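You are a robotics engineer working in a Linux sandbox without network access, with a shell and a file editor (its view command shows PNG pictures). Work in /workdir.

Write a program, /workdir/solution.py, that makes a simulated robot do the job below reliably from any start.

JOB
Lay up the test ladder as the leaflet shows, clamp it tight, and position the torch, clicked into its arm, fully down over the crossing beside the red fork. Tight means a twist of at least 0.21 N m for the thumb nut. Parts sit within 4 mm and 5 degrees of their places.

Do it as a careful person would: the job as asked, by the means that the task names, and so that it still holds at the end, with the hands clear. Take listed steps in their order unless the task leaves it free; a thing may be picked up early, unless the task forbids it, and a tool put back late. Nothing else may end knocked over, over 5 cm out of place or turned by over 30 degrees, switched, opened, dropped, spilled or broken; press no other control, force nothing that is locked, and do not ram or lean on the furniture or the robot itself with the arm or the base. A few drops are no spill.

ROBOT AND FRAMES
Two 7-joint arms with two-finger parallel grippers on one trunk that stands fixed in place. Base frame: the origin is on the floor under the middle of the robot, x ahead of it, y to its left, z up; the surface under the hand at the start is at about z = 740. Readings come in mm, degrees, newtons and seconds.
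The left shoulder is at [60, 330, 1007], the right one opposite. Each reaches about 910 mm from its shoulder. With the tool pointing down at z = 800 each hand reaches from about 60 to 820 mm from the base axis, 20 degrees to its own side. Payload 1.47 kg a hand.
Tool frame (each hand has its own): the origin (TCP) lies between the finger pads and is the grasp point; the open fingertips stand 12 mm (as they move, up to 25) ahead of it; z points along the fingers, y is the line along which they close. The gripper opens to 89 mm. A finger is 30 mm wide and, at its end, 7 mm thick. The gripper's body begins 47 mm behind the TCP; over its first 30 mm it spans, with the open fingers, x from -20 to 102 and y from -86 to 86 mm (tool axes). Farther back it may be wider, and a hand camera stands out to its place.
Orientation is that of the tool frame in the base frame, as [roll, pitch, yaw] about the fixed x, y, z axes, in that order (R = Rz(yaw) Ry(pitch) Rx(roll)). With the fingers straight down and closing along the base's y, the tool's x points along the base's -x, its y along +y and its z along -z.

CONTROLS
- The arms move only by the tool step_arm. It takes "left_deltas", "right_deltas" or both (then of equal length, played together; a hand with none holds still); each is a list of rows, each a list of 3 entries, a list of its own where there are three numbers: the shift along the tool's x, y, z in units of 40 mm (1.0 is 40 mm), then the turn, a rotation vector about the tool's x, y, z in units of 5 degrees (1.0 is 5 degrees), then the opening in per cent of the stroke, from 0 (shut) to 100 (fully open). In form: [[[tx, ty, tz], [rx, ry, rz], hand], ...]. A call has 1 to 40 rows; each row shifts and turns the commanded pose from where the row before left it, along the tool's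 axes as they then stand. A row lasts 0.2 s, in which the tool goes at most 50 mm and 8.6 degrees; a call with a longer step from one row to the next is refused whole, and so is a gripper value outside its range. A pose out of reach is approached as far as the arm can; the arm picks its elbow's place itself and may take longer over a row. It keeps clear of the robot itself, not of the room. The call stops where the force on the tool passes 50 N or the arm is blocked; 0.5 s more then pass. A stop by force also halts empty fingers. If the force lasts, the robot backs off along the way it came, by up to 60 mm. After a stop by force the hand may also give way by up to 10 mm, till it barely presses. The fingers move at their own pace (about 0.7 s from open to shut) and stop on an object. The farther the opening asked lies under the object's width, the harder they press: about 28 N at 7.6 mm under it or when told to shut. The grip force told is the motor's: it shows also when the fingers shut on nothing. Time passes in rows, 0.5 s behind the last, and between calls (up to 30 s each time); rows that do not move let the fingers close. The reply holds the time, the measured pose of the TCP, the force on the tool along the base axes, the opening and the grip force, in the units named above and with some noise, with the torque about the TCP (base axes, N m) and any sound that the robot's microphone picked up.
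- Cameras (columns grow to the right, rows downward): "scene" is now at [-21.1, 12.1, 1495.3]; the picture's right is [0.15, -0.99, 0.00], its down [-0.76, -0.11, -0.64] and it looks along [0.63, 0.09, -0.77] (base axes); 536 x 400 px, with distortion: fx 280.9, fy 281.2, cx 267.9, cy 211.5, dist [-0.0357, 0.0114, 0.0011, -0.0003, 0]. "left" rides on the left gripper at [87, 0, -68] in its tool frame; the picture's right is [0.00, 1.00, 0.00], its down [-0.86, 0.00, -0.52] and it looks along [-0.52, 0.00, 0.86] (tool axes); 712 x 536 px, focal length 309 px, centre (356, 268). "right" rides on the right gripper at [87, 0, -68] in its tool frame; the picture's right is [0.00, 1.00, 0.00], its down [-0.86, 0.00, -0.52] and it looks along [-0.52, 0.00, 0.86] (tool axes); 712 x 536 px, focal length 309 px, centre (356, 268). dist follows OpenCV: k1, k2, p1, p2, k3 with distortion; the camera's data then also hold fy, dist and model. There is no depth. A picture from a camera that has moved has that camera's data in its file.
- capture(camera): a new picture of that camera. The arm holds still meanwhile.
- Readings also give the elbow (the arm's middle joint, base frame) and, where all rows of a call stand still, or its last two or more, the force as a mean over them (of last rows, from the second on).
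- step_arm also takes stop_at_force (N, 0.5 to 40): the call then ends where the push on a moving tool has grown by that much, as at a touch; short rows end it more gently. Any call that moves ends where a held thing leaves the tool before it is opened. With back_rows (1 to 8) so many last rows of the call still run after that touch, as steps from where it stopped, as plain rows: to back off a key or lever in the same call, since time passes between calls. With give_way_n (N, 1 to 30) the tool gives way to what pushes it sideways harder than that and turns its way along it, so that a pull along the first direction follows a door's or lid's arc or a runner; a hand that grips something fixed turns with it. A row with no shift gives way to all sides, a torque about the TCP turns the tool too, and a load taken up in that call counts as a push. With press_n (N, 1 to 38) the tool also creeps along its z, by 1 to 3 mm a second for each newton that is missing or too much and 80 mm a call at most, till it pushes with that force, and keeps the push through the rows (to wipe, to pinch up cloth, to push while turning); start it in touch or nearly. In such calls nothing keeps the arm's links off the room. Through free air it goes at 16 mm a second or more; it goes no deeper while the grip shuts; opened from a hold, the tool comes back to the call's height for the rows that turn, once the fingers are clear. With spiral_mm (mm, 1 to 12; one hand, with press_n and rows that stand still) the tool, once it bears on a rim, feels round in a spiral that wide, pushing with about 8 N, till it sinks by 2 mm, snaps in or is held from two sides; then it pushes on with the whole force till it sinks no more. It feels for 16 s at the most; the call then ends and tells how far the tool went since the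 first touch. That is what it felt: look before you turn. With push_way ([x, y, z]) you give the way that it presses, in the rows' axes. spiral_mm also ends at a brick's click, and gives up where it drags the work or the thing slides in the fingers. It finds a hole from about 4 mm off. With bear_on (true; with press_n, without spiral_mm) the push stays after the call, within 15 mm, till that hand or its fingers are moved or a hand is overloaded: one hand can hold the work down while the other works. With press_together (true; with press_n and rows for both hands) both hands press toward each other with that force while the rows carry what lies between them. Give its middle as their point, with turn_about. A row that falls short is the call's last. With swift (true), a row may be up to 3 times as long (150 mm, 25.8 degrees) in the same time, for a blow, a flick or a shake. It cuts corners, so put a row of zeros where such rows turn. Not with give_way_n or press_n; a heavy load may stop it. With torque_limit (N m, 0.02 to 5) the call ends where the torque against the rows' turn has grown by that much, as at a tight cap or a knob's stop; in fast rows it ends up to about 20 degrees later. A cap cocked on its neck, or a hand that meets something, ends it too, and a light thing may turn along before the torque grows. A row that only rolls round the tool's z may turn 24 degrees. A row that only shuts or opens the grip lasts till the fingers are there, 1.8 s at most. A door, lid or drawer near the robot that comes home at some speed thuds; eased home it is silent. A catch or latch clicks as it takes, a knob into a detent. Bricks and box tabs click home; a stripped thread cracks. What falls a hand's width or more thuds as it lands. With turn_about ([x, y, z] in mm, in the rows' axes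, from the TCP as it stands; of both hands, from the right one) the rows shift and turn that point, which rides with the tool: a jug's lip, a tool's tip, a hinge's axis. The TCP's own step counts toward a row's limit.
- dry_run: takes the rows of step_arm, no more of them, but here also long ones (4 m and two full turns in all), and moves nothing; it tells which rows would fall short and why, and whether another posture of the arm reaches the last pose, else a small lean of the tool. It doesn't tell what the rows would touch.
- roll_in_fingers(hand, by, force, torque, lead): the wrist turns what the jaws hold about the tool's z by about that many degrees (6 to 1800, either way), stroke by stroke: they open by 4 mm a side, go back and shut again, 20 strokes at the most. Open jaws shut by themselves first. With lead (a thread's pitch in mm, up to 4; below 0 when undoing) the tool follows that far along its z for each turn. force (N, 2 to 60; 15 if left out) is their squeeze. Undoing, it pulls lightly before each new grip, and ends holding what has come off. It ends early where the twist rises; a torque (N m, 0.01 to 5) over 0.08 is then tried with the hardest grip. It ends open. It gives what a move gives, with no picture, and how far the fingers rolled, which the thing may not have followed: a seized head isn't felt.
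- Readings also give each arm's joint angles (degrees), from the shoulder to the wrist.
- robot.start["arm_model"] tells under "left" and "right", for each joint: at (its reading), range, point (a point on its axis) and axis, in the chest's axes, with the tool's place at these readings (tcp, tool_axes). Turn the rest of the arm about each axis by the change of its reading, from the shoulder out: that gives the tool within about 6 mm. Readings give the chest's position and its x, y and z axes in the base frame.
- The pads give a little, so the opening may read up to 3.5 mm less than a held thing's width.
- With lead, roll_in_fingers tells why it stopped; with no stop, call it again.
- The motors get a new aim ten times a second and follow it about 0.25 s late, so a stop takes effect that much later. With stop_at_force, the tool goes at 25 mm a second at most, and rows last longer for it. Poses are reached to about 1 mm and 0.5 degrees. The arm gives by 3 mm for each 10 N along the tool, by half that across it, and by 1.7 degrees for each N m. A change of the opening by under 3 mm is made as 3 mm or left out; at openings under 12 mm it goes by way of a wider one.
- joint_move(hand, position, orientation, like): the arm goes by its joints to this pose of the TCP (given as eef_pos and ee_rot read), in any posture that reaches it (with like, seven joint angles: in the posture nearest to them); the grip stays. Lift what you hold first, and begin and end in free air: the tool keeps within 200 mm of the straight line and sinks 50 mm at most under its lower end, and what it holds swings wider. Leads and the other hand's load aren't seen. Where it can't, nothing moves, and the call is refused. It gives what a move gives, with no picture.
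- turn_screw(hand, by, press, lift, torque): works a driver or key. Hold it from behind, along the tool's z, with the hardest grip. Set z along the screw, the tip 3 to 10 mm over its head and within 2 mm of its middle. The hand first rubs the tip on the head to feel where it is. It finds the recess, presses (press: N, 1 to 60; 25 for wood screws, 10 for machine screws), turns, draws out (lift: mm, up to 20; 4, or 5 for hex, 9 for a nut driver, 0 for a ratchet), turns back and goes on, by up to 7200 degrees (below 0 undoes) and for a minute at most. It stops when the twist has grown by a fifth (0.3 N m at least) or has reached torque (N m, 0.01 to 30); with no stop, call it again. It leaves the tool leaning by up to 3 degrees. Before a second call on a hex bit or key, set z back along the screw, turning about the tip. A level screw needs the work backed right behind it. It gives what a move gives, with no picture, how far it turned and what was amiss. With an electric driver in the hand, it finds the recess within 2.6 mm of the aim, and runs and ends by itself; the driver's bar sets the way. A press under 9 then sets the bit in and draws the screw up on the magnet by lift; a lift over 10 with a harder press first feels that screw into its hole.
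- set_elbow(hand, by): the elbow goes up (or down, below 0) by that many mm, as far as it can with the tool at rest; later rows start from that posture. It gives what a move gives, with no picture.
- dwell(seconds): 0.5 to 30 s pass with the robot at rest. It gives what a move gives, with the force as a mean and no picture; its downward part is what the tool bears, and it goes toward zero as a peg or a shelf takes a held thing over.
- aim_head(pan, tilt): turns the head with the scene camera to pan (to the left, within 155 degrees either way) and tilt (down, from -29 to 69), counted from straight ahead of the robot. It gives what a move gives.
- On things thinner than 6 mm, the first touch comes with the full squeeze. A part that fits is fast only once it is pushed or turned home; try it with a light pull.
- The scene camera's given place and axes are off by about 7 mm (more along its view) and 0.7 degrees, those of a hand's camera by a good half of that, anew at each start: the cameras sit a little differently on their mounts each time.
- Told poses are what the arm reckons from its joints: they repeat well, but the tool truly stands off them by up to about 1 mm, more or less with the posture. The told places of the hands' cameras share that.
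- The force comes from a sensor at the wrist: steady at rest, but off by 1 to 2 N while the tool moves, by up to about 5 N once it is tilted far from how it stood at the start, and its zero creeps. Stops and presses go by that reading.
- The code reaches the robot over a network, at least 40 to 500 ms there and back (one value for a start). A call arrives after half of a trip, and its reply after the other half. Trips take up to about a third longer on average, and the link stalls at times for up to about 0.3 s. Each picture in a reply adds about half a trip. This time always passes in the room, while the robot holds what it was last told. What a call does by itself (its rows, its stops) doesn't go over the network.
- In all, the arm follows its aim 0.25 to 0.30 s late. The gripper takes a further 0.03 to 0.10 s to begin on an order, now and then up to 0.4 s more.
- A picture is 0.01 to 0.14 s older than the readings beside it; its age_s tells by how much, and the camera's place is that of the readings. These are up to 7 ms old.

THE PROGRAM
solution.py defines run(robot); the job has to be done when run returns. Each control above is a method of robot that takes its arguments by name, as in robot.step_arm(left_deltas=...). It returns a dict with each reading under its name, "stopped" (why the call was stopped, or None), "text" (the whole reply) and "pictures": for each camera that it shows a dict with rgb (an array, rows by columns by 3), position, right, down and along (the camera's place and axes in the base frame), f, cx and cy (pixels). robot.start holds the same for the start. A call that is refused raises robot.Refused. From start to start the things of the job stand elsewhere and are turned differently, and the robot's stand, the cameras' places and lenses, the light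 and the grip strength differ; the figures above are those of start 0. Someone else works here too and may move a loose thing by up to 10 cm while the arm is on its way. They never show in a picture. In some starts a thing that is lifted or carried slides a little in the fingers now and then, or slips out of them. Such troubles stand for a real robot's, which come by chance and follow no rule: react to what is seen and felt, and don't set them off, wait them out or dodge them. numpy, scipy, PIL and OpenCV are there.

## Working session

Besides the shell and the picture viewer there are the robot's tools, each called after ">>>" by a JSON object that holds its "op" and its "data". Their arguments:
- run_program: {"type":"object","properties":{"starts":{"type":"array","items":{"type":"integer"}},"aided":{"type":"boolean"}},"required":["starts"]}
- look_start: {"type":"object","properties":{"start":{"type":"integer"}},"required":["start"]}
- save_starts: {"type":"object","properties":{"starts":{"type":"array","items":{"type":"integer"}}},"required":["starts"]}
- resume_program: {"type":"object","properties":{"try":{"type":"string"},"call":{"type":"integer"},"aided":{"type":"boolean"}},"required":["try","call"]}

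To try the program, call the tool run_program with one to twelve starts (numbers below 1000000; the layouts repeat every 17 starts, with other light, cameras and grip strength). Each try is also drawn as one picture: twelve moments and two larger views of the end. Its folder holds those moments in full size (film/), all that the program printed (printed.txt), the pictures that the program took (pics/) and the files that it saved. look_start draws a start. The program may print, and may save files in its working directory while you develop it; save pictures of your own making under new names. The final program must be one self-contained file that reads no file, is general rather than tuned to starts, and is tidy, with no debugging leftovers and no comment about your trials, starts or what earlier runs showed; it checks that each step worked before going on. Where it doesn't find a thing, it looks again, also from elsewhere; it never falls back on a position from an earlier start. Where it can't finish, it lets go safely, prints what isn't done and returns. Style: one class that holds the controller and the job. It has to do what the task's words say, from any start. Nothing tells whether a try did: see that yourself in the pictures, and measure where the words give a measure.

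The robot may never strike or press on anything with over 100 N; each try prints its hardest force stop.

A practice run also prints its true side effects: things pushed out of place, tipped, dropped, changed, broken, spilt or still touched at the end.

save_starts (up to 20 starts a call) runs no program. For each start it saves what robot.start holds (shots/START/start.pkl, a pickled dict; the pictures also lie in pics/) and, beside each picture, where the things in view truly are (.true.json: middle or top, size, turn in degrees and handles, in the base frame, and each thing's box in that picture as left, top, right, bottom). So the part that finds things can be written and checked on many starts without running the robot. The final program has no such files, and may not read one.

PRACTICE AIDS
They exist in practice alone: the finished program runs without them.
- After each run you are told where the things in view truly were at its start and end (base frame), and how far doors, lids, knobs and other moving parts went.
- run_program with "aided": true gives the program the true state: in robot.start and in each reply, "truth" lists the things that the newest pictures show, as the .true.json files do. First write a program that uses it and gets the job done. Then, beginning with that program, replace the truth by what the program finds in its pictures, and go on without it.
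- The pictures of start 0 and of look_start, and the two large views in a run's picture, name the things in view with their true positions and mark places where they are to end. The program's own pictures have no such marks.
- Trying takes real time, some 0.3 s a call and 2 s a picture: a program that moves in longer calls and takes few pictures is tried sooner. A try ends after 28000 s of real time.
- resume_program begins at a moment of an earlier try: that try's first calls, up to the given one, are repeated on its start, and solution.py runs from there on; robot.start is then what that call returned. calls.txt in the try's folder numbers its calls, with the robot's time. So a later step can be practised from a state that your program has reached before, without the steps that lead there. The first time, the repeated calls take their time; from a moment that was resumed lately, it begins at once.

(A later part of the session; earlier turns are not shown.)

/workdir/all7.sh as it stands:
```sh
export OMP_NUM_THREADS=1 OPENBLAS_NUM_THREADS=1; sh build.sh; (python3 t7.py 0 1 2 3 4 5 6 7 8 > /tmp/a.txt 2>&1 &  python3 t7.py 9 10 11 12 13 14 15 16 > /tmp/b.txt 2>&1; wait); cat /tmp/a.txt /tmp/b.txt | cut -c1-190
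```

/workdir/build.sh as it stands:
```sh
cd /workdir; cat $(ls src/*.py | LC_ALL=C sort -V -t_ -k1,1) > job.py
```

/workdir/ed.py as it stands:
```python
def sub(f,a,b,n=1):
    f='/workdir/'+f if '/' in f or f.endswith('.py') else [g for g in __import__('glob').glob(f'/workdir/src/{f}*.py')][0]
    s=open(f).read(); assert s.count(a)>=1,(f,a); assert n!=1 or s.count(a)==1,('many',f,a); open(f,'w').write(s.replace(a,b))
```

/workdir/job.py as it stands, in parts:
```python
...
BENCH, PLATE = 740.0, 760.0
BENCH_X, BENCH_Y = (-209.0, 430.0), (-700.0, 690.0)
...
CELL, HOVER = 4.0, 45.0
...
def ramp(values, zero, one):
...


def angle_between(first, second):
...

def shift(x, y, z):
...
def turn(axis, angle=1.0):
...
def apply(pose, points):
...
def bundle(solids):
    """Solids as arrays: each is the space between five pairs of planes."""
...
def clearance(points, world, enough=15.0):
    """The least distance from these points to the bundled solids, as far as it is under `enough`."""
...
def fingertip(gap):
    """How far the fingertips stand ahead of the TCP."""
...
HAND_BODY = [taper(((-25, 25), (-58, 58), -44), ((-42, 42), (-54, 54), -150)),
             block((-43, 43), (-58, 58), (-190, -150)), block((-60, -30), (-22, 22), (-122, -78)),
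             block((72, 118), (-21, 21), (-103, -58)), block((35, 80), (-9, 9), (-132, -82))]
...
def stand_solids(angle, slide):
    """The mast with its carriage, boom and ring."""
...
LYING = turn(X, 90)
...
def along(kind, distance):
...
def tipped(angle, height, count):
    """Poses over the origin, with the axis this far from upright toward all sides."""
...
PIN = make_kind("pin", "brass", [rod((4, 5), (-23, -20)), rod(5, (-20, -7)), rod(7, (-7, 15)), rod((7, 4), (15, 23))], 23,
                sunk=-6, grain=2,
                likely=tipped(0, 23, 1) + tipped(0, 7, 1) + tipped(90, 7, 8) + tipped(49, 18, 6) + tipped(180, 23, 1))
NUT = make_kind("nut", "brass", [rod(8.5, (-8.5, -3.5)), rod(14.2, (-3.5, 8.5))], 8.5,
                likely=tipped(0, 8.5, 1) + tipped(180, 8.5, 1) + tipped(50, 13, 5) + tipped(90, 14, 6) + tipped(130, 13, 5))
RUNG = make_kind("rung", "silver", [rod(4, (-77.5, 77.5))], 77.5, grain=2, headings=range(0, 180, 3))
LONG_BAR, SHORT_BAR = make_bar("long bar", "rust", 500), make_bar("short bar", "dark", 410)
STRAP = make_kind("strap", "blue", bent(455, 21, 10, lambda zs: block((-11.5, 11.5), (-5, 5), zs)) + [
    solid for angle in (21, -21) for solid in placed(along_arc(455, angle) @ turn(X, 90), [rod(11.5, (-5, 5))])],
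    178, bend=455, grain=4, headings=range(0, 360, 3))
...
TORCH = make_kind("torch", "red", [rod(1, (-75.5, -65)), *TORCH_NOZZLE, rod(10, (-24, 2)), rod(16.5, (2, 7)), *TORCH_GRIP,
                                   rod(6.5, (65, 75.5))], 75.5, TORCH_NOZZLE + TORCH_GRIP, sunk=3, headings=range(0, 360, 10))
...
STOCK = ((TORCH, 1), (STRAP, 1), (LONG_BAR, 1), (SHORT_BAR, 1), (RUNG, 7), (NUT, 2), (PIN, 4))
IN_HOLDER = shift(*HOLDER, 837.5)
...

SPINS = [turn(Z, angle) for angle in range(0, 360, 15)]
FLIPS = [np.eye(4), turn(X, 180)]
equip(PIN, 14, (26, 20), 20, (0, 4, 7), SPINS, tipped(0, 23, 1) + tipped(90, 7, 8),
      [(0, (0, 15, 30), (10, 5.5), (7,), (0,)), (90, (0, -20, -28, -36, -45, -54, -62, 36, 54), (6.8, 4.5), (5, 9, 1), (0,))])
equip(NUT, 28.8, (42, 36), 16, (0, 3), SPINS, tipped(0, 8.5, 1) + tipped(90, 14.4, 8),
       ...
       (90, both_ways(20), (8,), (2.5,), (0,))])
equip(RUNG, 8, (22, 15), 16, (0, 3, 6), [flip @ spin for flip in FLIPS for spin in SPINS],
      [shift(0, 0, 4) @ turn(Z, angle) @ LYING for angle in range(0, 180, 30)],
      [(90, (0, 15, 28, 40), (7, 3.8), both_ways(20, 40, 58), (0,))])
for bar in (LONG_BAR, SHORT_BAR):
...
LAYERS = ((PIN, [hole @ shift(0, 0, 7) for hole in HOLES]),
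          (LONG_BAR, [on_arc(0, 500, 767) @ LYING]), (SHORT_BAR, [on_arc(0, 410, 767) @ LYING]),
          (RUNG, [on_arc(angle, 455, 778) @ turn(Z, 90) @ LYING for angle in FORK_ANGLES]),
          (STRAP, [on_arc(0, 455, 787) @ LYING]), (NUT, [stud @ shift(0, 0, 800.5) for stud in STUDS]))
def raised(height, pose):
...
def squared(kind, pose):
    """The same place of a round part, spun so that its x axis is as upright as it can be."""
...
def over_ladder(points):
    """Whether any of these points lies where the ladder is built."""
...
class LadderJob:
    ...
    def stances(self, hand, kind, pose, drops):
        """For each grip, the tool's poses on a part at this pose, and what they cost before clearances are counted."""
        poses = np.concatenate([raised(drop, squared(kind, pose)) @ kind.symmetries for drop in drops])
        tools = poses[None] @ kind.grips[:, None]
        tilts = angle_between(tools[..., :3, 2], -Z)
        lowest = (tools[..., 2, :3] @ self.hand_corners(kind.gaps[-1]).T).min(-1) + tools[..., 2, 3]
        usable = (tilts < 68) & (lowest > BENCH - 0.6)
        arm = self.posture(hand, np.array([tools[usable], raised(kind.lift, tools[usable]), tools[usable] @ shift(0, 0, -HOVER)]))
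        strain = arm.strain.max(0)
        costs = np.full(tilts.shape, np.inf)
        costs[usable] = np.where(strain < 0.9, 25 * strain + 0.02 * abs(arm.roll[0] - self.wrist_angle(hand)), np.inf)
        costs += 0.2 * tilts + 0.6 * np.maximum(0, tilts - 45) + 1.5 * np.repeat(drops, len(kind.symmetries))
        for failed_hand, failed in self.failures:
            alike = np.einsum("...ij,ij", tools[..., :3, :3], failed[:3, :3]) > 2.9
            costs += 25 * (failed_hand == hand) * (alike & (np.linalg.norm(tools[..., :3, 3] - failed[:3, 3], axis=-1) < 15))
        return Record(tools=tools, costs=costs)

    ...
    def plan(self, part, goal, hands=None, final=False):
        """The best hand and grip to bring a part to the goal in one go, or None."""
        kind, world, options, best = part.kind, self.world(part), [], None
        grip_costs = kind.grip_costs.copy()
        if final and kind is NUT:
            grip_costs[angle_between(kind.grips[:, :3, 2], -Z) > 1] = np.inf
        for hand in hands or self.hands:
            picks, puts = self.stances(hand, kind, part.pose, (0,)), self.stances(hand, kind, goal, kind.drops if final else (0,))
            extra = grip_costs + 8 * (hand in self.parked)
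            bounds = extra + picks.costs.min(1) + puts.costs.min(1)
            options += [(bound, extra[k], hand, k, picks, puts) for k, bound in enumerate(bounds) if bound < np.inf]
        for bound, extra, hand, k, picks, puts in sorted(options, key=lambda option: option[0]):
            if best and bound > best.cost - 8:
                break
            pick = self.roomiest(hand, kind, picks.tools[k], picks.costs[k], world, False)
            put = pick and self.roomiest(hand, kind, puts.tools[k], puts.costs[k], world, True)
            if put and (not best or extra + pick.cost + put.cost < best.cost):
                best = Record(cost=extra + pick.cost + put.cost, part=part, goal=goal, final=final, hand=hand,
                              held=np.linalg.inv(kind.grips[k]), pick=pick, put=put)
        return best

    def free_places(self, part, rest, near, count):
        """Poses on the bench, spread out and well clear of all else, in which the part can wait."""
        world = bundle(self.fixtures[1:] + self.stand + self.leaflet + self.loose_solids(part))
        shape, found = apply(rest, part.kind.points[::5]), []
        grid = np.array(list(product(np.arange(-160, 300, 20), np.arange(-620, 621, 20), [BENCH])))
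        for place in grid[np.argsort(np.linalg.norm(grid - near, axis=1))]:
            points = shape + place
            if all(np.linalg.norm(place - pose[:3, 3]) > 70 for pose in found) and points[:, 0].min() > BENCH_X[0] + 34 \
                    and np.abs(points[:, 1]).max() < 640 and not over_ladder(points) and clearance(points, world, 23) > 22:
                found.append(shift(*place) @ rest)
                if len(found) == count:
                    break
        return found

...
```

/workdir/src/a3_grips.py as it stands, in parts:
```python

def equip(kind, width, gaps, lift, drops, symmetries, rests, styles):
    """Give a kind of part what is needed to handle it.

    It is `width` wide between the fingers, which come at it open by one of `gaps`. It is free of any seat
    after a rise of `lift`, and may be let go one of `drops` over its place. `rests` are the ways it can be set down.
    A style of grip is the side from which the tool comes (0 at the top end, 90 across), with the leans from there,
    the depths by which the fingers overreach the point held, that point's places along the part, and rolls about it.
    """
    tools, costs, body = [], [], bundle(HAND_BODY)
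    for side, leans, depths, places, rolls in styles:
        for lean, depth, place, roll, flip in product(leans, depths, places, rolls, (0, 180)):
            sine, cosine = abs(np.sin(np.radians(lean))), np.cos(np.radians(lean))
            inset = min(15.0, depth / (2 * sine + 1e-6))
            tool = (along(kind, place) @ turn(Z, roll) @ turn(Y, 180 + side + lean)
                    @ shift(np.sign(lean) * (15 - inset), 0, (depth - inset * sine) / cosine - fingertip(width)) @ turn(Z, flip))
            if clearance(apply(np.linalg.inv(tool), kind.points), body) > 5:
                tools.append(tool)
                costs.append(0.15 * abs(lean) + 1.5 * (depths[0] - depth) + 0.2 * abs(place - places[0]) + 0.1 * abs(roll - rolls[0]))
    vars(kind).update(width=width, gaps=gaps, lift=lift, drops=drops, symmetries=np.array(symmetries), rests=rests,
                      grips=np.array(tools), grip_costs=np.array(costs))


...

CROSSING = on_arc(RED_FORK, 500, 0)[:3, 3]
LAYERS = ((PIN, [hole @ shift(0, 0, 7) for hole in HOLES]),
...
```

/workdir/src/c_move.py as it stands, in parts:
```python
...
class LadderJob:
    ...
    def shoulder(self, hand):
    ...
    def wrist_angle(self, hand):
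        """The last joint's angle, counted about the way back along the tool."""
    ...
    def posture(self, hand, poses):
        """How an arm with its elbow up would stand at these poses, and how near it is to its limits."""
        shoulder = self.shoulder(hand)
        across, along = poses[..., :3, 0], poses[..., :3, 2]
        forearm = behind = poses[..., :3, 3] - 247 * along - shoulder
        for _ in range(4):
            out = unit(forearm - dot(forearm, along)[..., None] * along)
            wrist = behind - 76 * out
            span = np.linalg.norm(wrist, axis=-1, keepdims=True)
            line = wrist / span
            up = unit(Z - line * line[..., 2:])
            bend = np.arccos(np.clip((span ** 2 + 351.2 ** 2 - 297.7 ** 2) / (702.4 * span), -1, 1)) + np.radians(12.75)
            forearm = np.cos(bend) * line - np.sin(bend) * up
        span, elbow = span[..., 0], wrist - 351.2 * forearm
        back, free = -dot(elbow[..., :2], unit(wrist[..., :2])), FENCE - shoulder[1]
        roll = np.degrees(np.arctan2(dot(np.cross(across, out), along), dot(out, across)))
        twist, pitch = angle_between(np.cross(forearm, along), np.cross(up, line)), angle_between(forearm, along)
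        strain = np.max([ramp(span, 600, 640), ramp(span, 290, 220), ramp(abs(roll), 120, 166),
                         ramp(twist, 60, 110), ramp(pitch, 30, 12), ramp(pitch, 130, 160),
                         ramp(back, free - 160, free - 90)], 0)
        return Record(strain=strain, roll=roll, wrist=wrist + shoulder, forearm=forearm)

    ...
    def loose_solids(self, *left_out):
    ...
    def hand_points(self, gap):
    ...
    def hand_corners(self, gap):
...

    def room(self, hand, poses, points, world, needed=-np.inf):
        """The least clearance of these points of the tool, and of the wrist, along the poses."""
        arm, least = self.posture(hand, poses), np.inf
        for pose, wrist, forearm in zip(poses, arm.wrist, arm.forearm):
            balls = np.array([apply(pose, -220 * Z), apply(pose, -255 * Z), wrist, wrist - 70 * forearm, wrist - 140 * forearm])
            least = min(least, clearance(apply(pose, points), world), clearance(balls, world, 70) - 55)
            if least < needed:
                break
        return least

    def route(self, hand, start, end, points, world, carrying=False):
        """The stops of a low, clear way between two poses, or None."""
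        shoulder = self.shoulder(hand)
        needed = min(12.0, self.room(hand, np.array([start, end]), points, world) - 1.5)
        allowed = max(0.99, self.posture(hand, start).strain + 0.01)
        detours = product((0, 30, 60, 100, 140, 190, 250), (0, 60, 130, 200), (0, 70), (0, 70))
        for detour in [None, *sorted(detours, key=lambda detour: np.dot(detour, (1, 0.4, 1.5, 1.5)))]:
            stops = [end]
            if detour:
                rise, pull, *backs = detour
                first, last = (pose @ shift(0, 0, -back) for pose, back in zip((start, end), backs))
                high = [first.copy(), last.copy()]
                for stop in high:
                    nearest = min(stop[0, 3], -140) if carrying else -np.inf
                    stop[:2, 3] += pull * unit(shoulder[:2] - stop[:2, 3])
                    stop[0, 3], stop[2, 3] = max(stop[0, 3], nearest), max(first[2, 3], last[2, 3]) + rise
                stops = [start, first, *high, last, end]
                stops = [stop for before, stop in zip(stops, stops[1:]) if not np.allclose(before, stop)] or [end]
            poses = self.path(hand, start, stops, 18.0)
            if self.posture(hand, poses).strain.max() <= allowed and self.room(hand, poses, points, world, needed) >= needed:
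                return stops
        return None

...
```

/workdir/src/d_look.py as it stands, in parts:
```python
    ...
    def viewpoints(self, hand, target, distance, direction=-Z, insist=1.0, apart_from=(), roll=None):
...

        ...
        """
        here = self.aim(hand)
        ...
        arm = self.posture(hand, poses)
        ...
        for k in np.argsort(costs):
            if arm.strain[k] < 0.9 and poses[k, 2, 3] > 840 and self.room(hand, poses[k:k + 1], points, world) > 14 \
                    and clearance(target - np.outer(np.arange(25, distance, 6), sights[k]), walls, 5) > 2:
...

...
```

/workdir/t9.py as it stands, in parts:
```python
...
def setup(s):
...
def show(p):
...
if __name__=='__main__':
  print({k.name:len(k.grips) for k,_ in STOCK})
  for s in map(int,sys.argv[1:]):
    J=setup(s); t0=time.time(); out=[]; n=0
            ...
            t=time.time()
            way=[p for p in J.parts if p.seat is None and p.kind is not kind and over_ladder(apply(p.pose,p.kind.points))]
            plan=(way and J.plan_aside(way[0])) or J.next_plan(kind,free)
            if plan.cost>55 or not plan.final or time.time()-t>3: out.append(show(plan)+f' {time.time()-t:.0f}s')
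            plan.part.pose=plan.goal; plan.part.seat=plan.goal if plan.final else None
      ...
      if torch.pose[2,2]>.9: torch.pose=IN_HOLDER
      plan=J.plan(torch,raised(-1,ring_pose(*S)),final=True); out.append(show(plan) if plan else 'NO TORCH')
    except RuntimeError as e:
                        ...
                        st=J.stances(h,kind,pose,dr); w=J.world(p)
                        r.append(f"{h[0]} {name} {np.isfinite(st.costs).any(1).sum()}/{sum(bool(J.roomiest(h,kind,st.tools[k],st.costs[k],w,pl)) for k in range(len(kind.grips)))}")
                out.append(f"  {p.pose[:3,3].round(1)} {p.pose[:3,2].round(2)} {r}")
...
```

```bash
cd /workdir; python3 - <<'E'
from ed import sub
s=open('/workdir/src/c_move.py').read()
a=s.index('    def room(self'); b=s.index('    def route(')
s=s[:a]+'''    def rooms(self, hand, poses, points, world):
        """Pose by pose, the clearance of these points of the tool and of the wrist."""
        arm = self.posture(hand, poses)
        for pose, wrist, forearm in zip(poses, arm.wrist, arm.forearm):
            balls = np.array([apply(pose, -220 * Z), apply(pose, -255 * Z), wrist, wrist - 70 * forearm, wrist - 140 * forearm])
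            yield min(clearance(apply(pose, points), world), clearance(balls, world, 70) - 55)

    def clear(self, hand, poses, points, world, needed):
        return all(room >= need for room, need in zip(self.rooms(hand, poses, points, world), np.broadcast_to(needed, len(poses))))

'''+s[b:]
open('/workdir/src/c_move.py','w').write(s)
sub('c_','needed = min(12.0, self.room(hand, np.array([start, end]), points, world) - 1.5)','at_start, at_end = self.rooms(hand, np.array([start, end]), points, world)')
sub('c_','''            if self.posture(hand, poses).strain.max() <= allowed and self.room(hand, poses, points, world, needed) >= needed:
''','''            growth = 1.2 * np.arange(len(poses)) - 1.5
            needed = np.minimum(np.minimum(at_start + growth, at_end + growth[::-1]), 12)
            if self.posture(hand, poses).strain.max() <= allowed and self.clear(hand, poses, points, world, needed):
''')
sub('c_','ramp(span, 600, 640)','ramp(span, 600, 646)')
sub('c_','allowed = max(0.99, self.posture(hand, start).strain + 0.01)','allowed = max(0.999, self.posture(hand, start).strain + 0.01)')
sub('d_','self.room(hand, poses[k:k + 1], points, world) > 14','self.clear(hand, poses[k:k + 1], points, world, 14)')
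sub('a3','SPINS = [turn(Z, angle) for angle in range(0, 360, 15)]','SPINS = [turn(Z, angle) for angle in (*range(0, 360, 15), 5, -5, 10, -10)]')
sub('a3','(7, 3.8), both','(7, 3.8, 2.3), both')
sub('a3','(0, (0, 15, 30), (10, 5.5), (7,), (0,))','(0, (0, 12, 24, 36, 48), (10, 5.5), (7,), (0,))')
sub('a3','[flip @ spin for flip in FLIPS for spin in SPINS]','[flip @ spin for flip in (np.eye(4), turn(X, 180)) for spin in SPINS]')
sub('a3','for flip in (np.eye(4), turn(X, 180)) for spin','for flip in FLIPS for spin')
E
cat > src/g_plan.py <<'E'

    # ------------------------------------------------------------ planning

    def stances(self, hand, kind, pose, drops=(0,)):
        """For each grip, the tool's poses on a part at this pose, and what they cost before clearances are counted."""
        points = apply(pose, kind.points)
        seated = kind is NUT or over_ladder(points) or clearance(points, bundle(self.fixtures + self.stand)) < -4
        lift = kind.lift if seated else 8.0
        poses = np.concatenate([raised(drop, squared(kind, pose)) @ kind.symmetries for drop in drops])
        tools = poses[None] @ kind.grips[:, None]
        tilts = angle_between(tools[..., :3, 2], -Z)
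        lowest = (tools[..., 2, :3] @ self.hand_corners(kind.gaps[-1]).T).min(-1) + tools[..., 2, 3]
        usable = (tilts < 68) & (lowest > BENCH - 0.6)
        arm = self.posture(hand, np.array([tools[usable], raised(lift, tools[usable]), tools[usable] @ shift(0, 0, -HOVER)]))
        strain = arm.strain.max(0)
        costs = np.full(tilts.shape, np.inf)
        costs[usable] = np.where(strain < 0.96, 30 * strain + 0.02 * abs(arm.roll[0] - self.wrist_angle(hand)), np.inf)
        costs += 0.2 * tilts + 0.6 * np.maximum(0, tilts - 45) + 1.5 * np.repeat(drops, len(kind.symmetries))
        for failed_hand, failed in self.failures:
            alike = np.einsum("...ij,ij", tools[..., :3, :3], failed[:3, :3]) > 2.9
            costs += 25 * (failed_hand == hand) * (alike & (np.linalg.norm(tools[..., :3, 3] - failed[:3, 3], axis=-1) < 15))
        return Record(hand=hand, kind=kind, tools=tools, costs=costs, lift=lift)

    def roomiest(self, stances, grip, world, placing):
        """The cheapest tool pose for this grip once clearances are counted, with the opening to use there; or None."""
        hand, kind, costs, best = stances.hand, stances.kind, stances.costs[grip], None
        gaps = (kind.width + 10, kind.width + 4.2) if placing else kind.gaps
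        for k in np.argsort(costs)[:28]:
            if costs[k] >= (best.cost - 1 if best else np.inf):
                break
            tool = stances.tools[grip, k]
            lifted = np.array([raised(height, tool) for height in np.linspace(1.5, stances.lift, 3)])
            backed = raised(1.5, tool @ np.array([shift(0, 0, -back) for back in (0, 12, 28, HOVER)]))
            if not self.clear(hand, lifted, self.hand_points(kind.width), world, 0.7):
                continue
            for gap, extra, needed in zip(gaps, (0, 5), (1.0, -1.6 if placing else 1.0)):
                if self.clear(hand, backed, self.hand_points(gap), world, needed):
                    ease = clearance(apply(raised(5, tool), self.hand_points(gap)), world, 5)
                    cost = costs[k] + extra + 3 * (5 - ease)
                    if not best or cost < best.cost:
                        best = Record(cost=cost, tool=tool, gap=gap, lift=stances.lift)
                    if ease > 3.5:
                        break
        return best

    def plan(self, part, goal, final, hands=None):
        """The best hand and grip to bring a part to the goal in one go, or None."""
        kind, world, options, best = part.kind, self.world(part), [], None
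        grip_costs = kind.grip_costs.copy()
        if final and kind is NUT:
            grip_costs[angle_between(kind.grips[:, :3, 2], -Z) > 1] = np.inf
        for hand in hands or self.hands:
            picks, puts = self.stances(hand, kind, part.pose), self.stances(hand, kind, goal, kind.drops if final else (0,))
            extra = grip_costs + 8 * (hand in self.parked)
            bounds = extra + picks.costs.min(1) + puts.costs.min(1)
            options += [(bound, extra[k], k, picks, puts) for k, bound in enumerate(bounds) if bound < np.inf]
        for bound, extra, k, picks, puts in sorted(options, key=lambda option: option[0]):
            if best and bound > best.cost - 8:
                break
            pick = self.roomiest(picks, k, world, False)
            put = pick and self.roomiest(puts, k, world, True)
            if put and (not best or extra + pick.cost + put.cost < best.cost):
                best = Record(cost=extra + pick.cost + put.cost, part=part, goal=goal, final=final, hand=picks.hand,
                              held=np.linalg.inv(kind.grips[k]), pick=pick, put=put)
        return best

    def can_take(self, part):
        world = self.world(part)
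        return any(self.roomiest(picks, k, world, False) for picks in (self.stances(hand, part.kind, part.pose) for hand in self.hands)
                   for k in np.argsort(picks.costs.min(1)))

    def free_places(self, part, rest, near, count):
        """Poses on the bench, spread out and well clear of all else, in which the part can wait."""
        world = bundle(self.fixtures[1:] + self.stand + self.leaflet + self.loose_solids(part))
        shape, found = apply(rest, part.kind.points[::5]), []
        grid = np.array(list(product(np.arange(-160, 300, 20), np.arange(-620, 621, 20), [BENCH])))
        for place in grid[np.argsort(np.linalg.norm(grid - near, axis=1))]:
            points = shape + place
            if all(np.linalg.norm(place - pose[:3, 3]) > 70 for pose in found) and points[:, 0].min() > BENCH_X[0] + 34 \
                    and np.abs(points[:, 1]).max() < 640 and not over_ladder(points) and clearance(points, world, 23) > 22:
                found.append(shift(*place) @ rest)
                if len(found) == count:
                    break
        return found

    def plan_aside(self, part):
        """The best way to set a part down on a free place from which it can go on to its seat, or None."""
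        if not self.can_take(part):
            return None
        goal = next((self.free_seats(kind) or seats)[0] for kind, seats in LAYERS if kind is part.kind) if part.kind is not TORCH else None
        middle = np.mean([self.shoulder(hand) for hand in self.hands], 0) + (330, 0, -260)
        near = 0.25 * part.pose[:3, 3] + 0.75 * middle
        can_stand = part.kind.rests[0][2, 2] > 0.9
        places = [place for rest in part.kind.rests for place in self.free_places(part, rest, near, 7 if rest[2, 2] > 0.9 else 3)]
        places += [IN_HOLDER] * (part.kind is TORCH)
        costs = [0.04 * np.linalg.norm(place[:2, 3] - near[:2]) + 60 * (can_stand and place[2, 2] < 0.9) - 60 * (place is IN_HOLDER)
                 for place in places]
        best, origin = None, part.pose
        for k in np.argsort(costs):
            if best and costs[k] + 50 > best.cost - 150 * best.dead_end:
                break
            plan = self.plan(part, places[k], False)
            if plan:
                part.pose = places[k]
                onward = Record(cost=0) if goal is None else self.plan(part, goal, True)
                part.pose, plan.dead_end = origin, onward is None and places[k][2, 2] < 0.9 and can_stand
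                plan.cost += costs[k] + (onward.cost if onward else 150)
                best = plan if not best or plan.cost < best.cost else best
        return best

    def free_seats(self, kind):
        """The empty seats for this kind, those farthest to the robot's side first."""
        middle = np.mean([self.shoulder(hand)[1] for hand in self.hands])
        seats = [seat for other, seats in LAYERS if other is kind for seat in seats if not any(part.seat is seat for part in self.parts)]
        return sorted(seats, key=lambda seat: -abs(seat[1, 3] - middle))

    def plan_seating(self, parts, seats):
        """A way to bring one of these parts straight to one of the seats, or None."""
        for seat in seats:
            plans = []
            for part in sorted(parts, key=lambda part: np.linalg.norm(part.pose[:3, 3] - seat[:3, 3])):
                others = self.loose_solids(part, *(other for other in self.parts if other.seat is not None))
                if not others or clearance(apply(seat, part.kind.points), bundle(others)) > 2:
                    plans += filter(None, [self.plan(part, seat, True)])
                if plans and plans[-1].cost < 45:
                    break
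            if plans:
                return min(plans, key=lambda plan: plan.cost)
        return None

    def next_plan(self, kind):
        """The next move toward seating a part of this kind, or None. What lies in the ladder's way goes first."""
        done = [other for other, _ in LAYERS][:[other for other, _ in LAYERS].index(kind) + 1]
        astray = [part for part in self.parts if (part.seat is None or not any(part.kind is other for other in done))
                  and over_ladder(apply(part.pose, part.kind.points))]
        for part in sorted(astray, key=lambda part: -part.pose[2, 3]):
            plan = (part.kind is kind and self.plan_seating([part], self.free_seats(kind))) or self.plan_aside(part)
            if plan:
                return plan
        loose = [part for part in self.parts if part.kind is kind and part.seat is None]
        plan = self.plan_seating([part for part in loose if self.can_take(part)], self.free_seats(kind))
        return plan or next(filter(None, map(self.plan_aside, loose)), None)
E
python3 - <<'E'
from ed import sub
sub('g_','done = [other for other, _ in LAYERS][:[other for other, _ in LAYERS].index(kind) + 1]','done = [other.name for other, _ in LAYERS]\n        done = done[:done.index(kind.name) + 1]')
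sub('g_','not any(part.kind is other for other in done)','part.kind.name not in done')
sub('t9.py','''            way=[p for p in J.parts if p.seat is None and p.kind is not kind and over_ladder(apply(p.pose,p.kind.points))]
            plan=(way and J.plan_aside(way[0])) or J.next_plan(kind,free)
''','''            plan=J.next_plan(kind)
            if not plan: raise RuntimeError(kind.name)
''')
sub('t9.py','J.roomiest(h,kind,st.tools[k],st.costs[k],w,pl)','J.roomiest(st,k,w,pl)')
sub('t9.py','final=True','True')
sub('t9.py',"  print({k.name:len(k.grips) for k,_ in STOCK})\n","")
E
cat > all9.sh <<'E'
export OMP_NUM_THREADS=1 OPENBLAS_NUM_THREADS=1; sh build.sh; (timeout 550 python3 t9.py 0 1 2 3 4 5 6 7 8 > /tmp/a.txt 2>&1 & timeout 550 python3 t9.py 9 10 11 12 13 14 15 16 > /tmp/b.txt 2>&1; wait); cat /tmp/a.txt /tmp/b.txt | cut -c1-190
E
sh all7.sh | grep -v torch | grep -v "^[0-9]"; sh all9.sh
```

```text
      nut [124. -13. 767.] t5 err [-0.1  0.3 -0.7] tilt 0 sc 0.73
      strap [ -4. 266. 757.] t0 err [-1.   1.2  0.2] tilt 4 sc 0.85
      rung [-165. -389.  756.] t0 err [ 1.5 -0.5  1.9] tilt 0 sc 0.87
      nut [-69. -51. 768.] t0 err [-0.5  0.3  2.1] tilt 9 sc 0.79
      rung [ 169. -420.  744.] t0 err [ 0.7  0.6 -2.7] tilt 0 sc 0.81
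      nut [ 118. -217.  753.] t45 err [ 0.4  2.3 -0.3] tilt 45 sc 0.57
      short bar [ -4. 327. 759.] t0 err [-0.3  0.6  1.6] tilt 4 sc 0.80
      short bar [ -3. 486. 747.] t0 err [-2.   0.4 -0.5] tilt 4 sc 0.70
      rung [-175. -339.  753.] t7 err [-0.4 -2.3  0.2] tilt 6 sc 0.87
      long bar [ 73. 387. 756.] t25 err [-4.5  1.3 -0.9] tilt 27 sc 0.81
      strap [ -4. 266. 757.] t0 err [0.4 2.2 0.8] tilt 1 sc 0.87
      pin [100. -64. 763.] t0 err [-0.2  0.6 -0. ] tilt 0 sc 0.55
      nut [  14. -348.  754.] t57 err [ 1.1  0.8 -0.1] tilt 52 sc 0.77
0 17 moves 14 s
   nut[4, -56, 768] ASIDE->[-160, -260, 748] l C10 [t0 g42 c1] [t0 g39 c1 d0] 1s
   rung[189, -286, 744]->[-25, -87, 778] r C64 [t28 g22 c28] [t30 g18 c14 d0] 0s
   torch[140, -148, 838]->[20, -95, 902] l C24 [t30 g44 c12] [t30 g38 c7 d0]
1 18 moves 10 s
   nut[160, -260, 749] ASIDE->[40, 260, 748] r C58 [t30 g42 c10] [t30 g39 c8 d0] 2s
   nut[161, -331, 749] ASIDE->[40, 260, 748] r C29 [t30 g42 c8] [t30 g39 c8 d0] 1s
   torch[140, -148, 838]->[20, -95, 902] r C2 [t0 g44 c1] [t0 g38 c1 d0]
2 17 moves 14 s
   nut[-9, 135, 769] ASIDE->[-120, -260, 748] l C14 [t0 g42 c4] [t0 g39 c1 d0] 1s
   rung[33, -406, 756]->[-35, 129, 778] r C23 [t0 g22 c5] [t30 g18 c10 d0] 4s
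   torch[140, -148, 838]->[20, -95, 902] l C14 [t15 g44 c9] [t15 g38 c4 d0]
3 19 moves 23 s
   nut[-22, -35, 769] ASIDE->[200, -200, 748] l C14 [t0 g42 c1] [t0 g39 c1 d0] 1s
   nut[28, 61, 769] ASIDE->[120, -440, 748] l C27 [t0 g42 c12] [t0 g39 c1 d0] 2s
   pin[110, -120, 758] ASIDE->[120, -380, 763] l C68 [t13 g26 c15] [t54 g24 c28 d0] 12s
   short bar[-64, 455, 747]->[-61, 0, 767] l C63 [t28 g21 c21] [t28 g19 c25 d0] 0s
   torch[140, -148, 838]->[20, -95, 902] l C1 [t0 g44 c1] [t0 g38 c1 d0]
4 18 moves 15 s
   nut[-19, -16, 769] ASIDE->[-160, -260, 748] l C10 [t0 g42 c1] [t0 g39 c1 d0] 1s
   nut[-93, -166, 769] ASIDE->[200, -80, 748] l C50 [t15 g36 c16] [t15 g39 c4 d0] 4s
   pin[-180, 2, 747]->[0, -115, 767] r C71 [t55 g26 c35] [t36 g24 c15 d4] 1s
   torch[140, -148, 838]->[20, -95, 902] l C11 [t15 g44 c5] [t15 g38 c4 d0]
5 17 moves 17 s
   nut[-58, 117, 769] ASIDE->[200, -60, 748] r C39 [t15 g36 c11] [t15 g39 c3 d0] 2s
   rung[-85, -435, 756]->[-35, -129, 778] r C30 [t16 g22 c19] [t21 g18 c8 d0] 4s
   torch[140, -148, 838]->[20, -95, 902] l C1 [t0 g44 c0] [t0 g38 c0 d0]
6 5 moves 26 s
   nut[-2, -135, 769] ASIDE->[-120, -260, 748] l C9 [t0 g42 c4] [t0 g39 c0 d0] 1s
   pin[-44, 246, 747] ASIDE->[200, 160, 763] l C86 [t30 g26 c13] [t62 g24 c34 d0] 5s
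   FAIL pin
     [ 109.7 -169.8  758.8] [0.75 0.03 0.66] ['l pick 75/0', 'l put 68/38', 'r pick 65/0', 'r put 68/37']
7 19 moves 54 s
   nut[-70, -51, 770] ASIDE->[-140, -260, 748] r C36 [t18 g42 c12] [t15 g39 c5 d0] 2s
   nut[-49, -123, 768] ASIDE->[200, -180, 748] r C53 [t0 g42 c2] [t0 g39 c7 d0] 2s
   pin[-169, -7, 763]->[0, 115, 767] r C12 [t12 g26 c3] [t12 g24 c7 d0] 4s
   pin[220, -122, 763]->[-58, 101, 767] r C22 [t0 g26 c21] [t0 g24 c0 d0] 4s
   pin[110, 178, 758]->[-58, -101, 767] l C44 [t20 g26 c7] [t28 g24 c15 d4] 6s
   pin[152, -287, 763] ASIDE->[200, -120, 763] r C81 [t36 g26 c21] [t36 g24 c30 d0] 29s
   torch[140, -148, 838]->[20, -95, 902] l C1 [t0 g44 c1] [t0 g38 c1 d0]
8 4 moves 22 s
   nut[4, -11, 769] ASIDE->[-160, -260, 748] l C12 [t0 g42 c1] [t0 g39 c0 d0] 1s
   FAIL pin
     [ 154.6 -262.7  763. ] [0. 0. 1.] ['l pick 52/0', 'l put 68/38', 'r pick 61/0', 'r put 68/29']
9 6 moves 21 s
   nut[8, -153, 769] ASIDE->[120, -440, 748] l C45 [t30 g42 c19] [t30 g39 c9 d0] 2s
   nut[25, 57, 769] ASIDE->[180, -440, 748] l C24 [t0 g42 c7] [t0 g39 c1 d0] 2s
   pin[209, 53, 763]->[-58, -101, 767] l C46 [t28 g26 c18] [t28 g24 c14 d4] 5s
   pin[146, -247, 763]->[0, -115, 767] l C73 [t36 g26 c41] [t36 g24 c20 d0] 3s
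   FAIL long bar
     [ -3.8 479.1 747.2] [-0.91  0.42 -0.  ] ['l pick 0/0', 'l put 404/202']
10 18 moves 13 s
   nut[-20, -80, 769] ASIDE->[-160, -260, 748] l C9 [t0 g42 c1] [t0 g39 c1 d0] 1s
   nut[-30, 87, 769] ASIDE->[200, -80, 748] l C36 [t15 g42 c4] [t15 g39 c4 d0] 2s
   torch[140, -148, 838]->[20, -95, 902] l C11 [t15 g44 c5] [t15 g38 c4 d0]
11 17 moves 13 s
   nut[-27, -69, 769] ASIDE->[-160, -260, 748] l C8 [t0 g42 c1] [t0 g39 c1 d0] 0s
   pin[-70, 243, 746] ASIDE->[-100, -240, 763] l C68 [t37 g26 c13] [t54 g24 c30 d0] 4s
   FAIL nut
     [ 118.3 -214.7  752.7] [0.71 0.05 0.71] ['l pick 4/0', 'l put 12/12', 'r pick 6/0', 'r put 12/12']
12 17 moves 9 s
   nut[15, 14, 769] ASIDE->[-120, -260, 748] l C13 [t0 g42 c2] [t0 g39 c1 d0] 1s
   torch[140, -148, 838]->[20, -95, 902] r C18 [t15 g44 c4] [t15 g38 c4 d0]
13 15 moves 13 s
   FAIL nut
     [ 128.9 -225.   748.5] [-0.  0.  1.] ['l pick 10/0', 'l put 12/12', 'r pick 10/0', 'r put 12/12']
14 16 moves 19 s
   nut[33, -40, 769] ASIDE->[-160, -260, 748] l C20 [t0 g36 c14] [t0 g39 c1 d0] 1s
   pin[206, -177, 763]->[0, -115, 767] l C94 [t54 g26 c46] [t54 g24 c42 d7] 3s
   FAIL nut
     [ 74.9 247.4 748.5] [-0.  0. -1.] ['l pick 8/8', 'l put 12/12', 'r pick 0/0', 'r put 12/12']
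15 31 moves 103 s
   nut[-3, -124, 768] ASIDE->[-160, -260, 748] l C11 [t0 g42 c3] [t0 g39 c1 d0] 1s
   torch[138, -33, 774] ASIDE->[140, -148, 838] l C-12 [t38 g44 c8] [t54 g38 c23 d0] 1s
   long bar[-4, 401, 759] ASIDE->[40, 540, 747] l C56 [t1 g28 c3] [t0 g24 c2 d0] 4s
   long bar[40, 540, 747] ASIDE->[40, 540, 747] l C54 [t0 g28 c2] [t0 g24 c2 d0] 4s
   long bar[40, 540, 747] ASIDE->[40, 540, 747] l C54 [t0 g28 c2] [t0 g24 c2 d0] 3s
   long bar[40, 540, 747] ASIDE->[40, 540, 747] l C54 [t0 g28 c2] [t0 g24 c2 d0] 3s
   long bar[40, 540, 747] ASIDE->[40, 540, 747] l C54 [t0 g28 c2] [t0 g24 c2 d0] 4s
   long bar[40, 540, 747] ASIDE->[40, 540, 747] l C54 [t0 g28 c2] [t0 g24 c2 d0] 3s
   long bar[40, 540, 747] ASIDE->[40, 540, 747] l C54 [t0 g28 c2] [t0 g24 c2 d0] 4s
   long bar[40, 540, 747] ASIDE->[40, 540, 747] l C54 [t0 g28 c2] [t0 g24 c2 d0] 3s
   long bar[40, 540, 747] ASIDE->[40, 540, 747] l C54 [t0 g28 c2] [t0 g24 c2 d0] 4s
   long bar[40, 540, 747] ASIDE->[40, 540, 747] l C54 [t0 g28 c2] [t0 g24 c2 d0] 4s
   long bar[40, 540, 747] ASIDE->[40, 540, 747] l C54 [t0 g28 c2] [t0 g24 c2 d0] 3s
   long bar[40, 540, 747] ASIDE->[40, 540, 747] l C54 [t0 g28 c2] [t0 g24 c2 d0] 3s
   long bar[40, 540, 747] ASIDE->[40, 540, 747] l C54 [t0 g28 c2] [t0 g24 c2 d0] 3s
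   long bar[40, 540, 747] ASIDE->[40, 540, 747] l C54 [t0 g28 c2] [t0 g24 c2 d0] 4s
   long bar[40, 540, 747] ASIDE->[40, 540, 747] l C54 [t0 g28 c2] [t0 g24 c2 d0] 3s
   long bar[40, 540, 747] ASIDE->[40, 540, 747] l C54 [t0 g28 c2] [t0 g24 c2 d0] 3s
   long bar[40, 540, 747] ASIDE->[40, 540, 747] l C54 [t0 g28 c2] [t0 g24 c2 d0] 3s
   long bar[40, 540, 747] ASIDE->[40, 540, 747] l C54 [t0 g28 c2] [t0 g24 c2 d0] 3s
   long bar[40, 540, 747] ASIDE->[40, 540, 747] l C54 [t0 g28 c2] [t0 g24 c2 d0] 3s
   long bar[40, 540, 747] ASIDE->[40, 540, 747] l C54 [t0 g28 c2] [t0 g24 c2 d0] 4s
   long bar[40, 540, 747] ASIDE->[40, 540, 747] l C54 [t0 g28 c2] [t0 g24 c2 d0] 3s
   long bar[40, 540, 747] ASIDE->[40, 540, 747] l C54 [t0 g28 c2] [t0 g24 c2 d0] 3s
   long bar[40, 540, 747] ASIDE->[40, 540, 747] l C54 [t0 g28 c2] [t0 g24 c2 d0] 4s
   long bar[40, 540, 747] ASIDE->[40, 540, 747] l C54 [t0 g28 c2] [t0 g24 c2 d0] 4s
   long bar[40, 540, 747] ASIDE->[40, 540, 747] l C54 [t0 g28 c2] [t0 g24 c2 d0] 4s
   FAIL loop
     [ 40. 540. 747.] [ 1. -0.  0.] ['l pick 125/72', 'l put 364/161', 'r pick 0/0', 'r put 242/123']
16 16 moves 14 s
   nut[22, -12, 769] ASIDE->[-140, -260, 748] l C27 [t0 g42 c3] [t0 g39 c10 d0] 0s
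   rung[-5, -342, 754]->[-25, 87, 778] l C36 [t9 g22 c5] [t18 g12 c21 d3] 4s
   FAIL nut
     [  15.  -347.2  753.9] [0.53 0.59 0.61] ['l pick 17/0', 'l put 12/12', 'r pick 11/0', 'r put 12/12']
```

```bash
cd /workdir; cat > t10.py <<'E'
from t9 import *
cases=[(3,(110,-120)),(6,(110,-170)),(7,(152,-287)),(8,(155,-263)),(9,(146,-247)),(11,(118,-215)),(13,(129,-225)),(14,(206,-177)),(16,(15,-347)),(1,(160,-260)),(1,(161,-331)),(0,(189,-286)),(14,(197,-320))]
def bestpick(J,p,skews=(0,)):
    w=J.world(p); best=None; P=p.pose; K=p.kind; G=K.grips
    for sk in skews:
        K.grips=G@shift(0,0,16)@turn(X,sk)@shift(0,0,-16)
        for h in J.hands:
            st=J.stances(h,K,P)
            for k in np.argsort(st.costs.min(1)+K.grip_costs):
                if best and st.costs[k].min()+K.grip_costs[k]+abs(sk)>best[0]: break
                r=J.roomiest(st,k,w,False)
                if r and (not best or r.cost+K.grip_costs[k]+abs(sk)<best[0]): best=(r.cost+K.grip_costs[k]+abs(sk),f"{h[0]}t{angle_between(r.tool[:3,2],-Z):.0f}th{angle_between(K.grips[k][:3,2],-Z):.0f}g{r.gap}s{sk}")
    K.grips=G
    return f"{best[0]:.0f}:{best[1]}" if best else '-'
for s,c in cases[int(sys.argv[1])::2]:
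    J=setup(s); p=min(J.parts,key=lambda p:np.linalg.norm(p.pose[:2,3]-c)); out=[]
    if p.kind is NUT: J.parts=[q for q in J.parts if q.kind in (NUT,TORCH)]
    out.append('base '+bestpick(J,p))
    J.stand=stand_solids(0,98); out.append('slide '+bestpick(J,p))
    if p.kind is not RUNG: out.append('+skew '+bestpick(J,p,(8,-8,15,-15)))
    J.stand=stand_solids(0,2); J.parts=[q for q in J.parts if q.kind is not TORCH]; out.append('notorch '+bestpick(J,p))
    print(s,p.kind.name,c,*out,sep=' | ')
E
export OMP_NUM_THREADS=1; (python3 t10.py 0 > /tmp/a.txt 2>&1 & python3 t10.py 1 > /tmp/b.txt 2>&1; wait); cat /tmp/a.txt /tmp/b.txt
```

```text
3 | pin | (110, -120) | base 25:lt13th54g26s0 | slide 25:lt13th54g26s0 | +skew 35:lt18th62g20s-8 | notorch 25:lt13th54g26s0
7 | pin | (152, -287) | base 30:rt36th36g26s0 | slide 6:rt12th12g26s0 | +skew 10:rt8th8g26s8 | notorch 25:lt36th36g26s0
9 | pin | (146, -247) | base 53:lt36th36g26s0 | slide 7:lt0th0g26s0 | +skew 11:lt8th8g26s8 | notorch 10:lt24th24g26s0
13 | nut | (129, -225) | base - | slide 44:rt36th36g42s0 | +skew 50:rt37th37g42s8 | notorch -
16 | nut | (15, -347) | base - | slide - | +skew - | notorch -
1 | nut | (161, -331) | base 12:rt30th30g42s0 | slide 1:rt0th0g42s0 | +skew 10:rt8th8g42s-8 | notorch 12:rt30th30g42s0
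14 | rung | (197, -320) | base 25:rt16th105g22s0 | slide 17:rt16th105g22s0 | notorch 25:rt16th105g22s0
6 | pin | (110, -170) | base - | slide - | +skew - | notorch -
8 | pin | (155, -263) | base - | slide 2:rt0th0g26s0 | +skew 11:rt8th8g26s8 | notorch 32:rt28th28g26s0
11 | nut | (118, -215) | base - | slide - | +skew - | notorch -
14 | pin | (206, -177) | base 51:lt54th54g26s0 | slide 38:rt45th45g26s0 | +skew 40:rt46th46g26s8 | notorch 16:lt12th12g26s0
1 | nut | (160, -260) | base 14:rt30th30g42s0 | slide 1:rt0th0g42s0 | +skew 10:rt8th8g42s-8 | notorch 14:rt30th30g42s0
0 | rung | (189, -286) | base 51:rt28th118g22s0 | slide 34:rt5th90g22s0 | notorch 51:rt28th118g22s0
```

```bash
cd /workdir; cat > t11.py <<'E'
from t9 import *
from scipy.optimize import differential_evolution as de
cases=[(6,(110,-170)),(11,(118,-215)),(16,(15,-347)),(13,(129,-225))]
for s,c in cases[int(sys.argv[1])::2]:
    J=setup(s); p=min(J.parts,key=lambda p:np.linalg.norm(p.pose[:2,3]-c)); K=p.kind
    J.parts=[q for q in J.parts if q.kind in (K,TORCH)]; J.stand=stand_solids(0,90); w=J.world(p); P=squared(K,p.pose)
    pts=J.hand_points(K.width+6)
    def tool(x):
        spin,th,skew,place,u,v=x
        return P@shift(0,0,place)@turn(Z,spin)@turn(Y,180+th)@turn(X,skew)@shift(-u,0,v-25.3)
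    for sk in (0.01,15):
      for h in J.hands:
        def f(x):
            T=tool(x); tilt=angle_between(T[:3,2],-Z)
            if tilt>65: return 100+tilt
            Ts=raised(1.5,np.array([T,T@shift(0,0,-25)])); a=J.posture(h,Ts); st=a.strain.max()
            if st>.96: return 50+np.linalg.norm(a.wrist[0]-J.shoulder(h))/100
            return -min(min(J.rooms(h,Ts,pts,w)),6)+.01*tilt
        r=de(f,[(-180,180),(-130,130),(-sk,sk),(2,10) if K is PIN else (2,5),(-11,11),(3.5,8)],popsize=20,maxiter=45,polish=False,seed=1,tol=0)
        T=tool(r.x); print(s,K.name,h,'skew',sk,'room',round(-r.fun,1),r.x.round(),'back',-T[:3,2],'cam',T[:3,0])
E
export OMP_NUM_THREADS=1; (timeout 500 python3 t11.py 0 > /tmp/a.txt 2>&1 & timeout 500 python3 t11.py 1 > /tmp/b.txt 2>&1; wait); cat /tmp/a.txt /tmp/b.txt
```

```text
6 pin left skew 0.01 room 0.7 [ 3. 58.  0.  9.  9.  5.] back [-0.16 -0.06  0.99] cam [0.98 0.07 0.16]
6 pin right skew 0.01 room 0.4 [180. -77.   0.   9. -10.   4.] back [-0.48 -0.01  0.88] cam [-0.88 -0.04 -0.48]
6 pin left skew 15 room 0.9 [-4. 58.  5.  9. 11.  4.] back [-0.16 -0.04  0.99] cam [0.99 0.01 0.16]
6 pin right skew 15 room -0.6 [-11.  97.  12.   3.   1.   4.] back [-0.75 -0.06  0.66] cam [0.66 0.05 0.75]
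16 nut left skew 0.01 room 4.2 [-15. 115.   0.   5. -11.   4.] back [-0.75 -0.49  0.44] cam [0.23 0.42 0.87]
16 nut right skew 0.01 room 1.1 [-138.  -58.   -0.    5.   11.    4.] back [ 0.45 -0.35  0.82] cam [-0.34 -0.92 -0.21]
16 nut left skew 15 room 4.5 [175. -90.   8.   5.  11.   4.] back [-0.57 -0.29  0.77] cam [-0.53 -0.59 -0.61]
16 nut right skew 15 room 3.1 [-124.  -61.   15.    5.   11.    4.] back [ 0.38 -0.4   0.83] cam [-0.27 -0.91 -0.31]
11 nut left skew 0.01 room -5.5 [-21.  69.   0.   4.  -0.   4.] back [-0.39  0.31  0.87] cam [ 0.9  -0.07  0.43]
11 nut right skew 0.01 room -0.7 [22. 42. -0.  5. -9.  4.] back [ 0.1  -0.24  0.96] cam [ 0.94  0.34 -0.01]
11 nut left skew 15 room -3.4 [ -1.  58. -15.   4.   5.   4.] back [-0.23  0.25  0.94] cam [0.97 0.06 0.22]
11 nut right skew 15 room 0.7 [ 46.  39. -15.   3. -11.   6.] back [ 0.11 -0.25  0.96] cam [0.79 0.61 0.07]
13 nut left skew 0.01 room 5.9 [-163.   -6.    0.    5.  -11.    4.] back [ 0.1  -0.05  0.99] cam [ 0.88 -0.47 -0.11]
13 nut right skew 0.01 room 5.9 [-163.   -6.   -0.    3.  -11.    4.] back [ 0.1  -0.05  0.99] cam [ 0.88 -0.47 -0.11]
13 nut left skew 15 room 5.9 [-162.   -6.    1.    5.  -11.    5.] back [ 0.08 -0.07  0.99] cam [ 0.88 -0.46 -0.1 ]
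13 nut right skew 15 room 5.9 [-162.   -7.    0.    4.  -11.    4.] back [ 0.11 -0.06  0.99] cam [ 0.88 -0.46 -0.13]
```

```bash
cd /workdir; python3 - <<'E'
from ed import sub
s=open('src/a3_grips.py').read()
a=s.index('def equip('); b=s.index('CROSSING =')
s=s[:a]+'''def style(side, leans, depths, places, rolls=(0,), edges=(0,)):
    """Grips that come from one side of a part: 0 is its top end, 90 across it. The first value in each list is the best.

    They lean away from that side, overreach the point held by a depth, hold that point at a place along the part,
    are rolled about the part, and have it toward an edge of the fingers.
    """
    for lean, depth, place, roll, edge, flip in product(leans, depths, places, rolls, edges, (0, 180)):
        sine, cosine = abs(np.sin(np.radians(lean))), np.cos(np.radians(lean))
        inset = min(15.0, depth / (2 * sine + 1e-6))
        across = np.sign(lean) * (15 - inset) + edge
        if abs(across) < 13:
            yield Record(turn=turn(Z, roll) @ turn(Y, 180 + side + lean), flip=turn(Z, flip), place=place, across=across,
                         behind=(depth - inset * sine) / cosine,
                         cost=0.15 * abs(lean) + 2 * (depths[0] - depth) + 0.2 * abs(place - places[0])
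                         + 0.1 * abs(roll - rolls[0]) + 0.8 * abs(edge))


def equip(kind, width, gaps, lift, drops, symmetries, rests, *styles):
    """Give a kind of part what is needed to handle it.

    It is `width` wide between the fingers, which come at it open by one of `gaps`. It is free of any seat after
    a rise of `lift`, and may be let go one of `drops` over its own. `rests` are the ways it can be set down.
    """
    grips, body = list(chain(*styles)), bundle(HAND_BODY)
    tools = np.array([along(kind, grip.place) @ grip.turn @ shift(grip.across, 0, grip.behind - fingertip(width)) @ grip.flip
                      for grip in grips])
    fitting = [clearance(apply(np.linalg.inv(tool), kind.points), body) > 5 for tool in tools]
    vars(kind).update(width=width, gaps=gaps, lift=lift, drops=drops, symmetries=np.array(symmetries), rests=rests,
                      grips=tools[fitting], grip_costs=np.array([grip.cost for grip in grips])[fitting])


def both_ways(*values):
    return [0, *values, *(-value for value in values)]


def flat_rests(height, count):
    return [shift(0, 0, height) @ turn(Z, 30 * k) @ LYING for k in range(count)]


SPINS = [turn(Z, angle) for angle in (*range(0, 360, 15), 5, -5, 10, -10)]
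FLIPS = [np.eye(4), turn(X, 180)]
equip(PIN, 14, (26, 20), 20, (0, 4, 7), SPINS, tipped(0, 23, 1) + tipped(90, 7, 8),
      style(0, (0, 12, 24, 36, 48), (10, 5.5), (7,), edges=both_ways(8)),
      style(90, (0, -14, -28, -36, -45, -54, -62, 20, 36, 54), (6.8, 4.5), (5, 9, 1)))
equip(NUT, 28.8, (42, 35), 16, (0, 3), SPINS, tipped(0, 8.5, 1) + tipped(90, 14.4, 8),
      style(0, (0, 8, 16, 26, 36, 45, 54), (6, 3.5), (2.5,), edges=both_ways(9)),
      style(180, (0, 20, 34, 40, 48, 56), (5.5,), (2.5,)), style(90, both_ways(12, 25), (8, 4), (2.5,), edges=both_ways(9)))
equip(RUNG, 8, (22, 15), 16, (0, 3, 6), [flip @ spin for flip in FLIPS for spin in SPINS], flat_rests(4, 6),
      style(90, (0, 15, 28, 40), (7, 3.8, 2.3), both_ways(20, 40, 58)))
for bar in (LONG_BAR, SHORT_BAR):
    equip(bar, 14.5, (28, 20), 34, (0, 3, 6), FLIPS, flat_rests(7, 12),
          style(90, both_ways(12, 24), (6, 4, 2.5), both_ways(24, 48), [90 + roll for roll in both_ways(9, 17, 25)]))
equip(STRAP, 23, (36, 30), 27, (0, 3, 6), FLIPS, flat_rests(5, 12), style(90, both_ways(12, 24), (4.5, 2.5), both_ways(24, 48), (90,)))
equip(TORCH, 28.5, (44, 37), 86, (0,), SPINS, tipped(92, 14.5, 12),
      style(0, (0, 10, 20, 30), (16,), (46,)), style(90, (0, -20, -36, -45, -54, 20), (12,), (28, 42)))

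'''+s[b:]
open('src/a3_grips.py','w').write(s)
E
sh build.sh; cat > t10.py <<'E'
from t9 import *
J=setup(15); J.parts=[q for q in J.parts if q.kind not in (PIN,TORCH)]
p=[q for q in J.parts if q.kind is LONG_BAR][0]; seat=LAYERS[1][1][0]
print([(q.kind.name,q.pose[:3,3].round()) for q in J.parts if q.kind is NUT]); t=time.time(); pl=J.plan(p,seat,True); print(pl and show(pl),time.time()-t)
J=setup(14); J.parts=[q for q in J.parts if q.kind in (NUT,TORCH)]; p=[q for q in J.parts if q.kind is NUT and q.pose[2,2]<0][0]
for r in NUT.rests[1:5]:
    pl=J.free_places(p,r,np.array([-100,300,740]),3); print([x[:3,3] for x in pl])
    for x in pl[:2]:
        a=J.stances('left',NUT,p.pose); b=J.stances('left',NUT,x); w=J.world(p)
        print([(int(angle_between(NUT.grips[k][:3,2],-Z)),bool(J.roomiest(a,k,w,False)),np.isfinite(b.costs[k]).sum(),bool(J.roomiest(b,k,w,True))) for k in range(len(NUT.grips)) if np.isfinite(a.costs[k]).any() and np.isfinite(b.costs[k]).any()])
E
python3 t10.py | cut -c1-400 | sed 's/np.int64//g; s/True/T/g; s/False/F/g'
```

```text
[('nut', array([ 46.,  25., 769.])), ('nut', array([  -3., -124.,  768.]))]
long bar[-4, 401, 759]->[29, 0, 767] l C30 [t1 g28 c3] [t0 g19 c23 d0] 0.8372185230255127
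[array([-80. , 300. , 754.4]), array([-80. , 380. , 754.4]), array([ 40. , 300. , 754.4])]
[]
[]
[array([-80. , 300. , 754.4]), array([-80. , 380. , 754.4]), array([ 40. , 300. , 754.4])]
[]
[]
[array([-80. , 300. , 754.4]), array([-80. , 380. , 754.4]), array([ 60. , 300. , 754.4])]
[]
[]
[array([-80. , 300. , 754.4]), array([-80. , 380. , 754.4]), array([ 60. , 300. , 754.4])]
[]
[]
```

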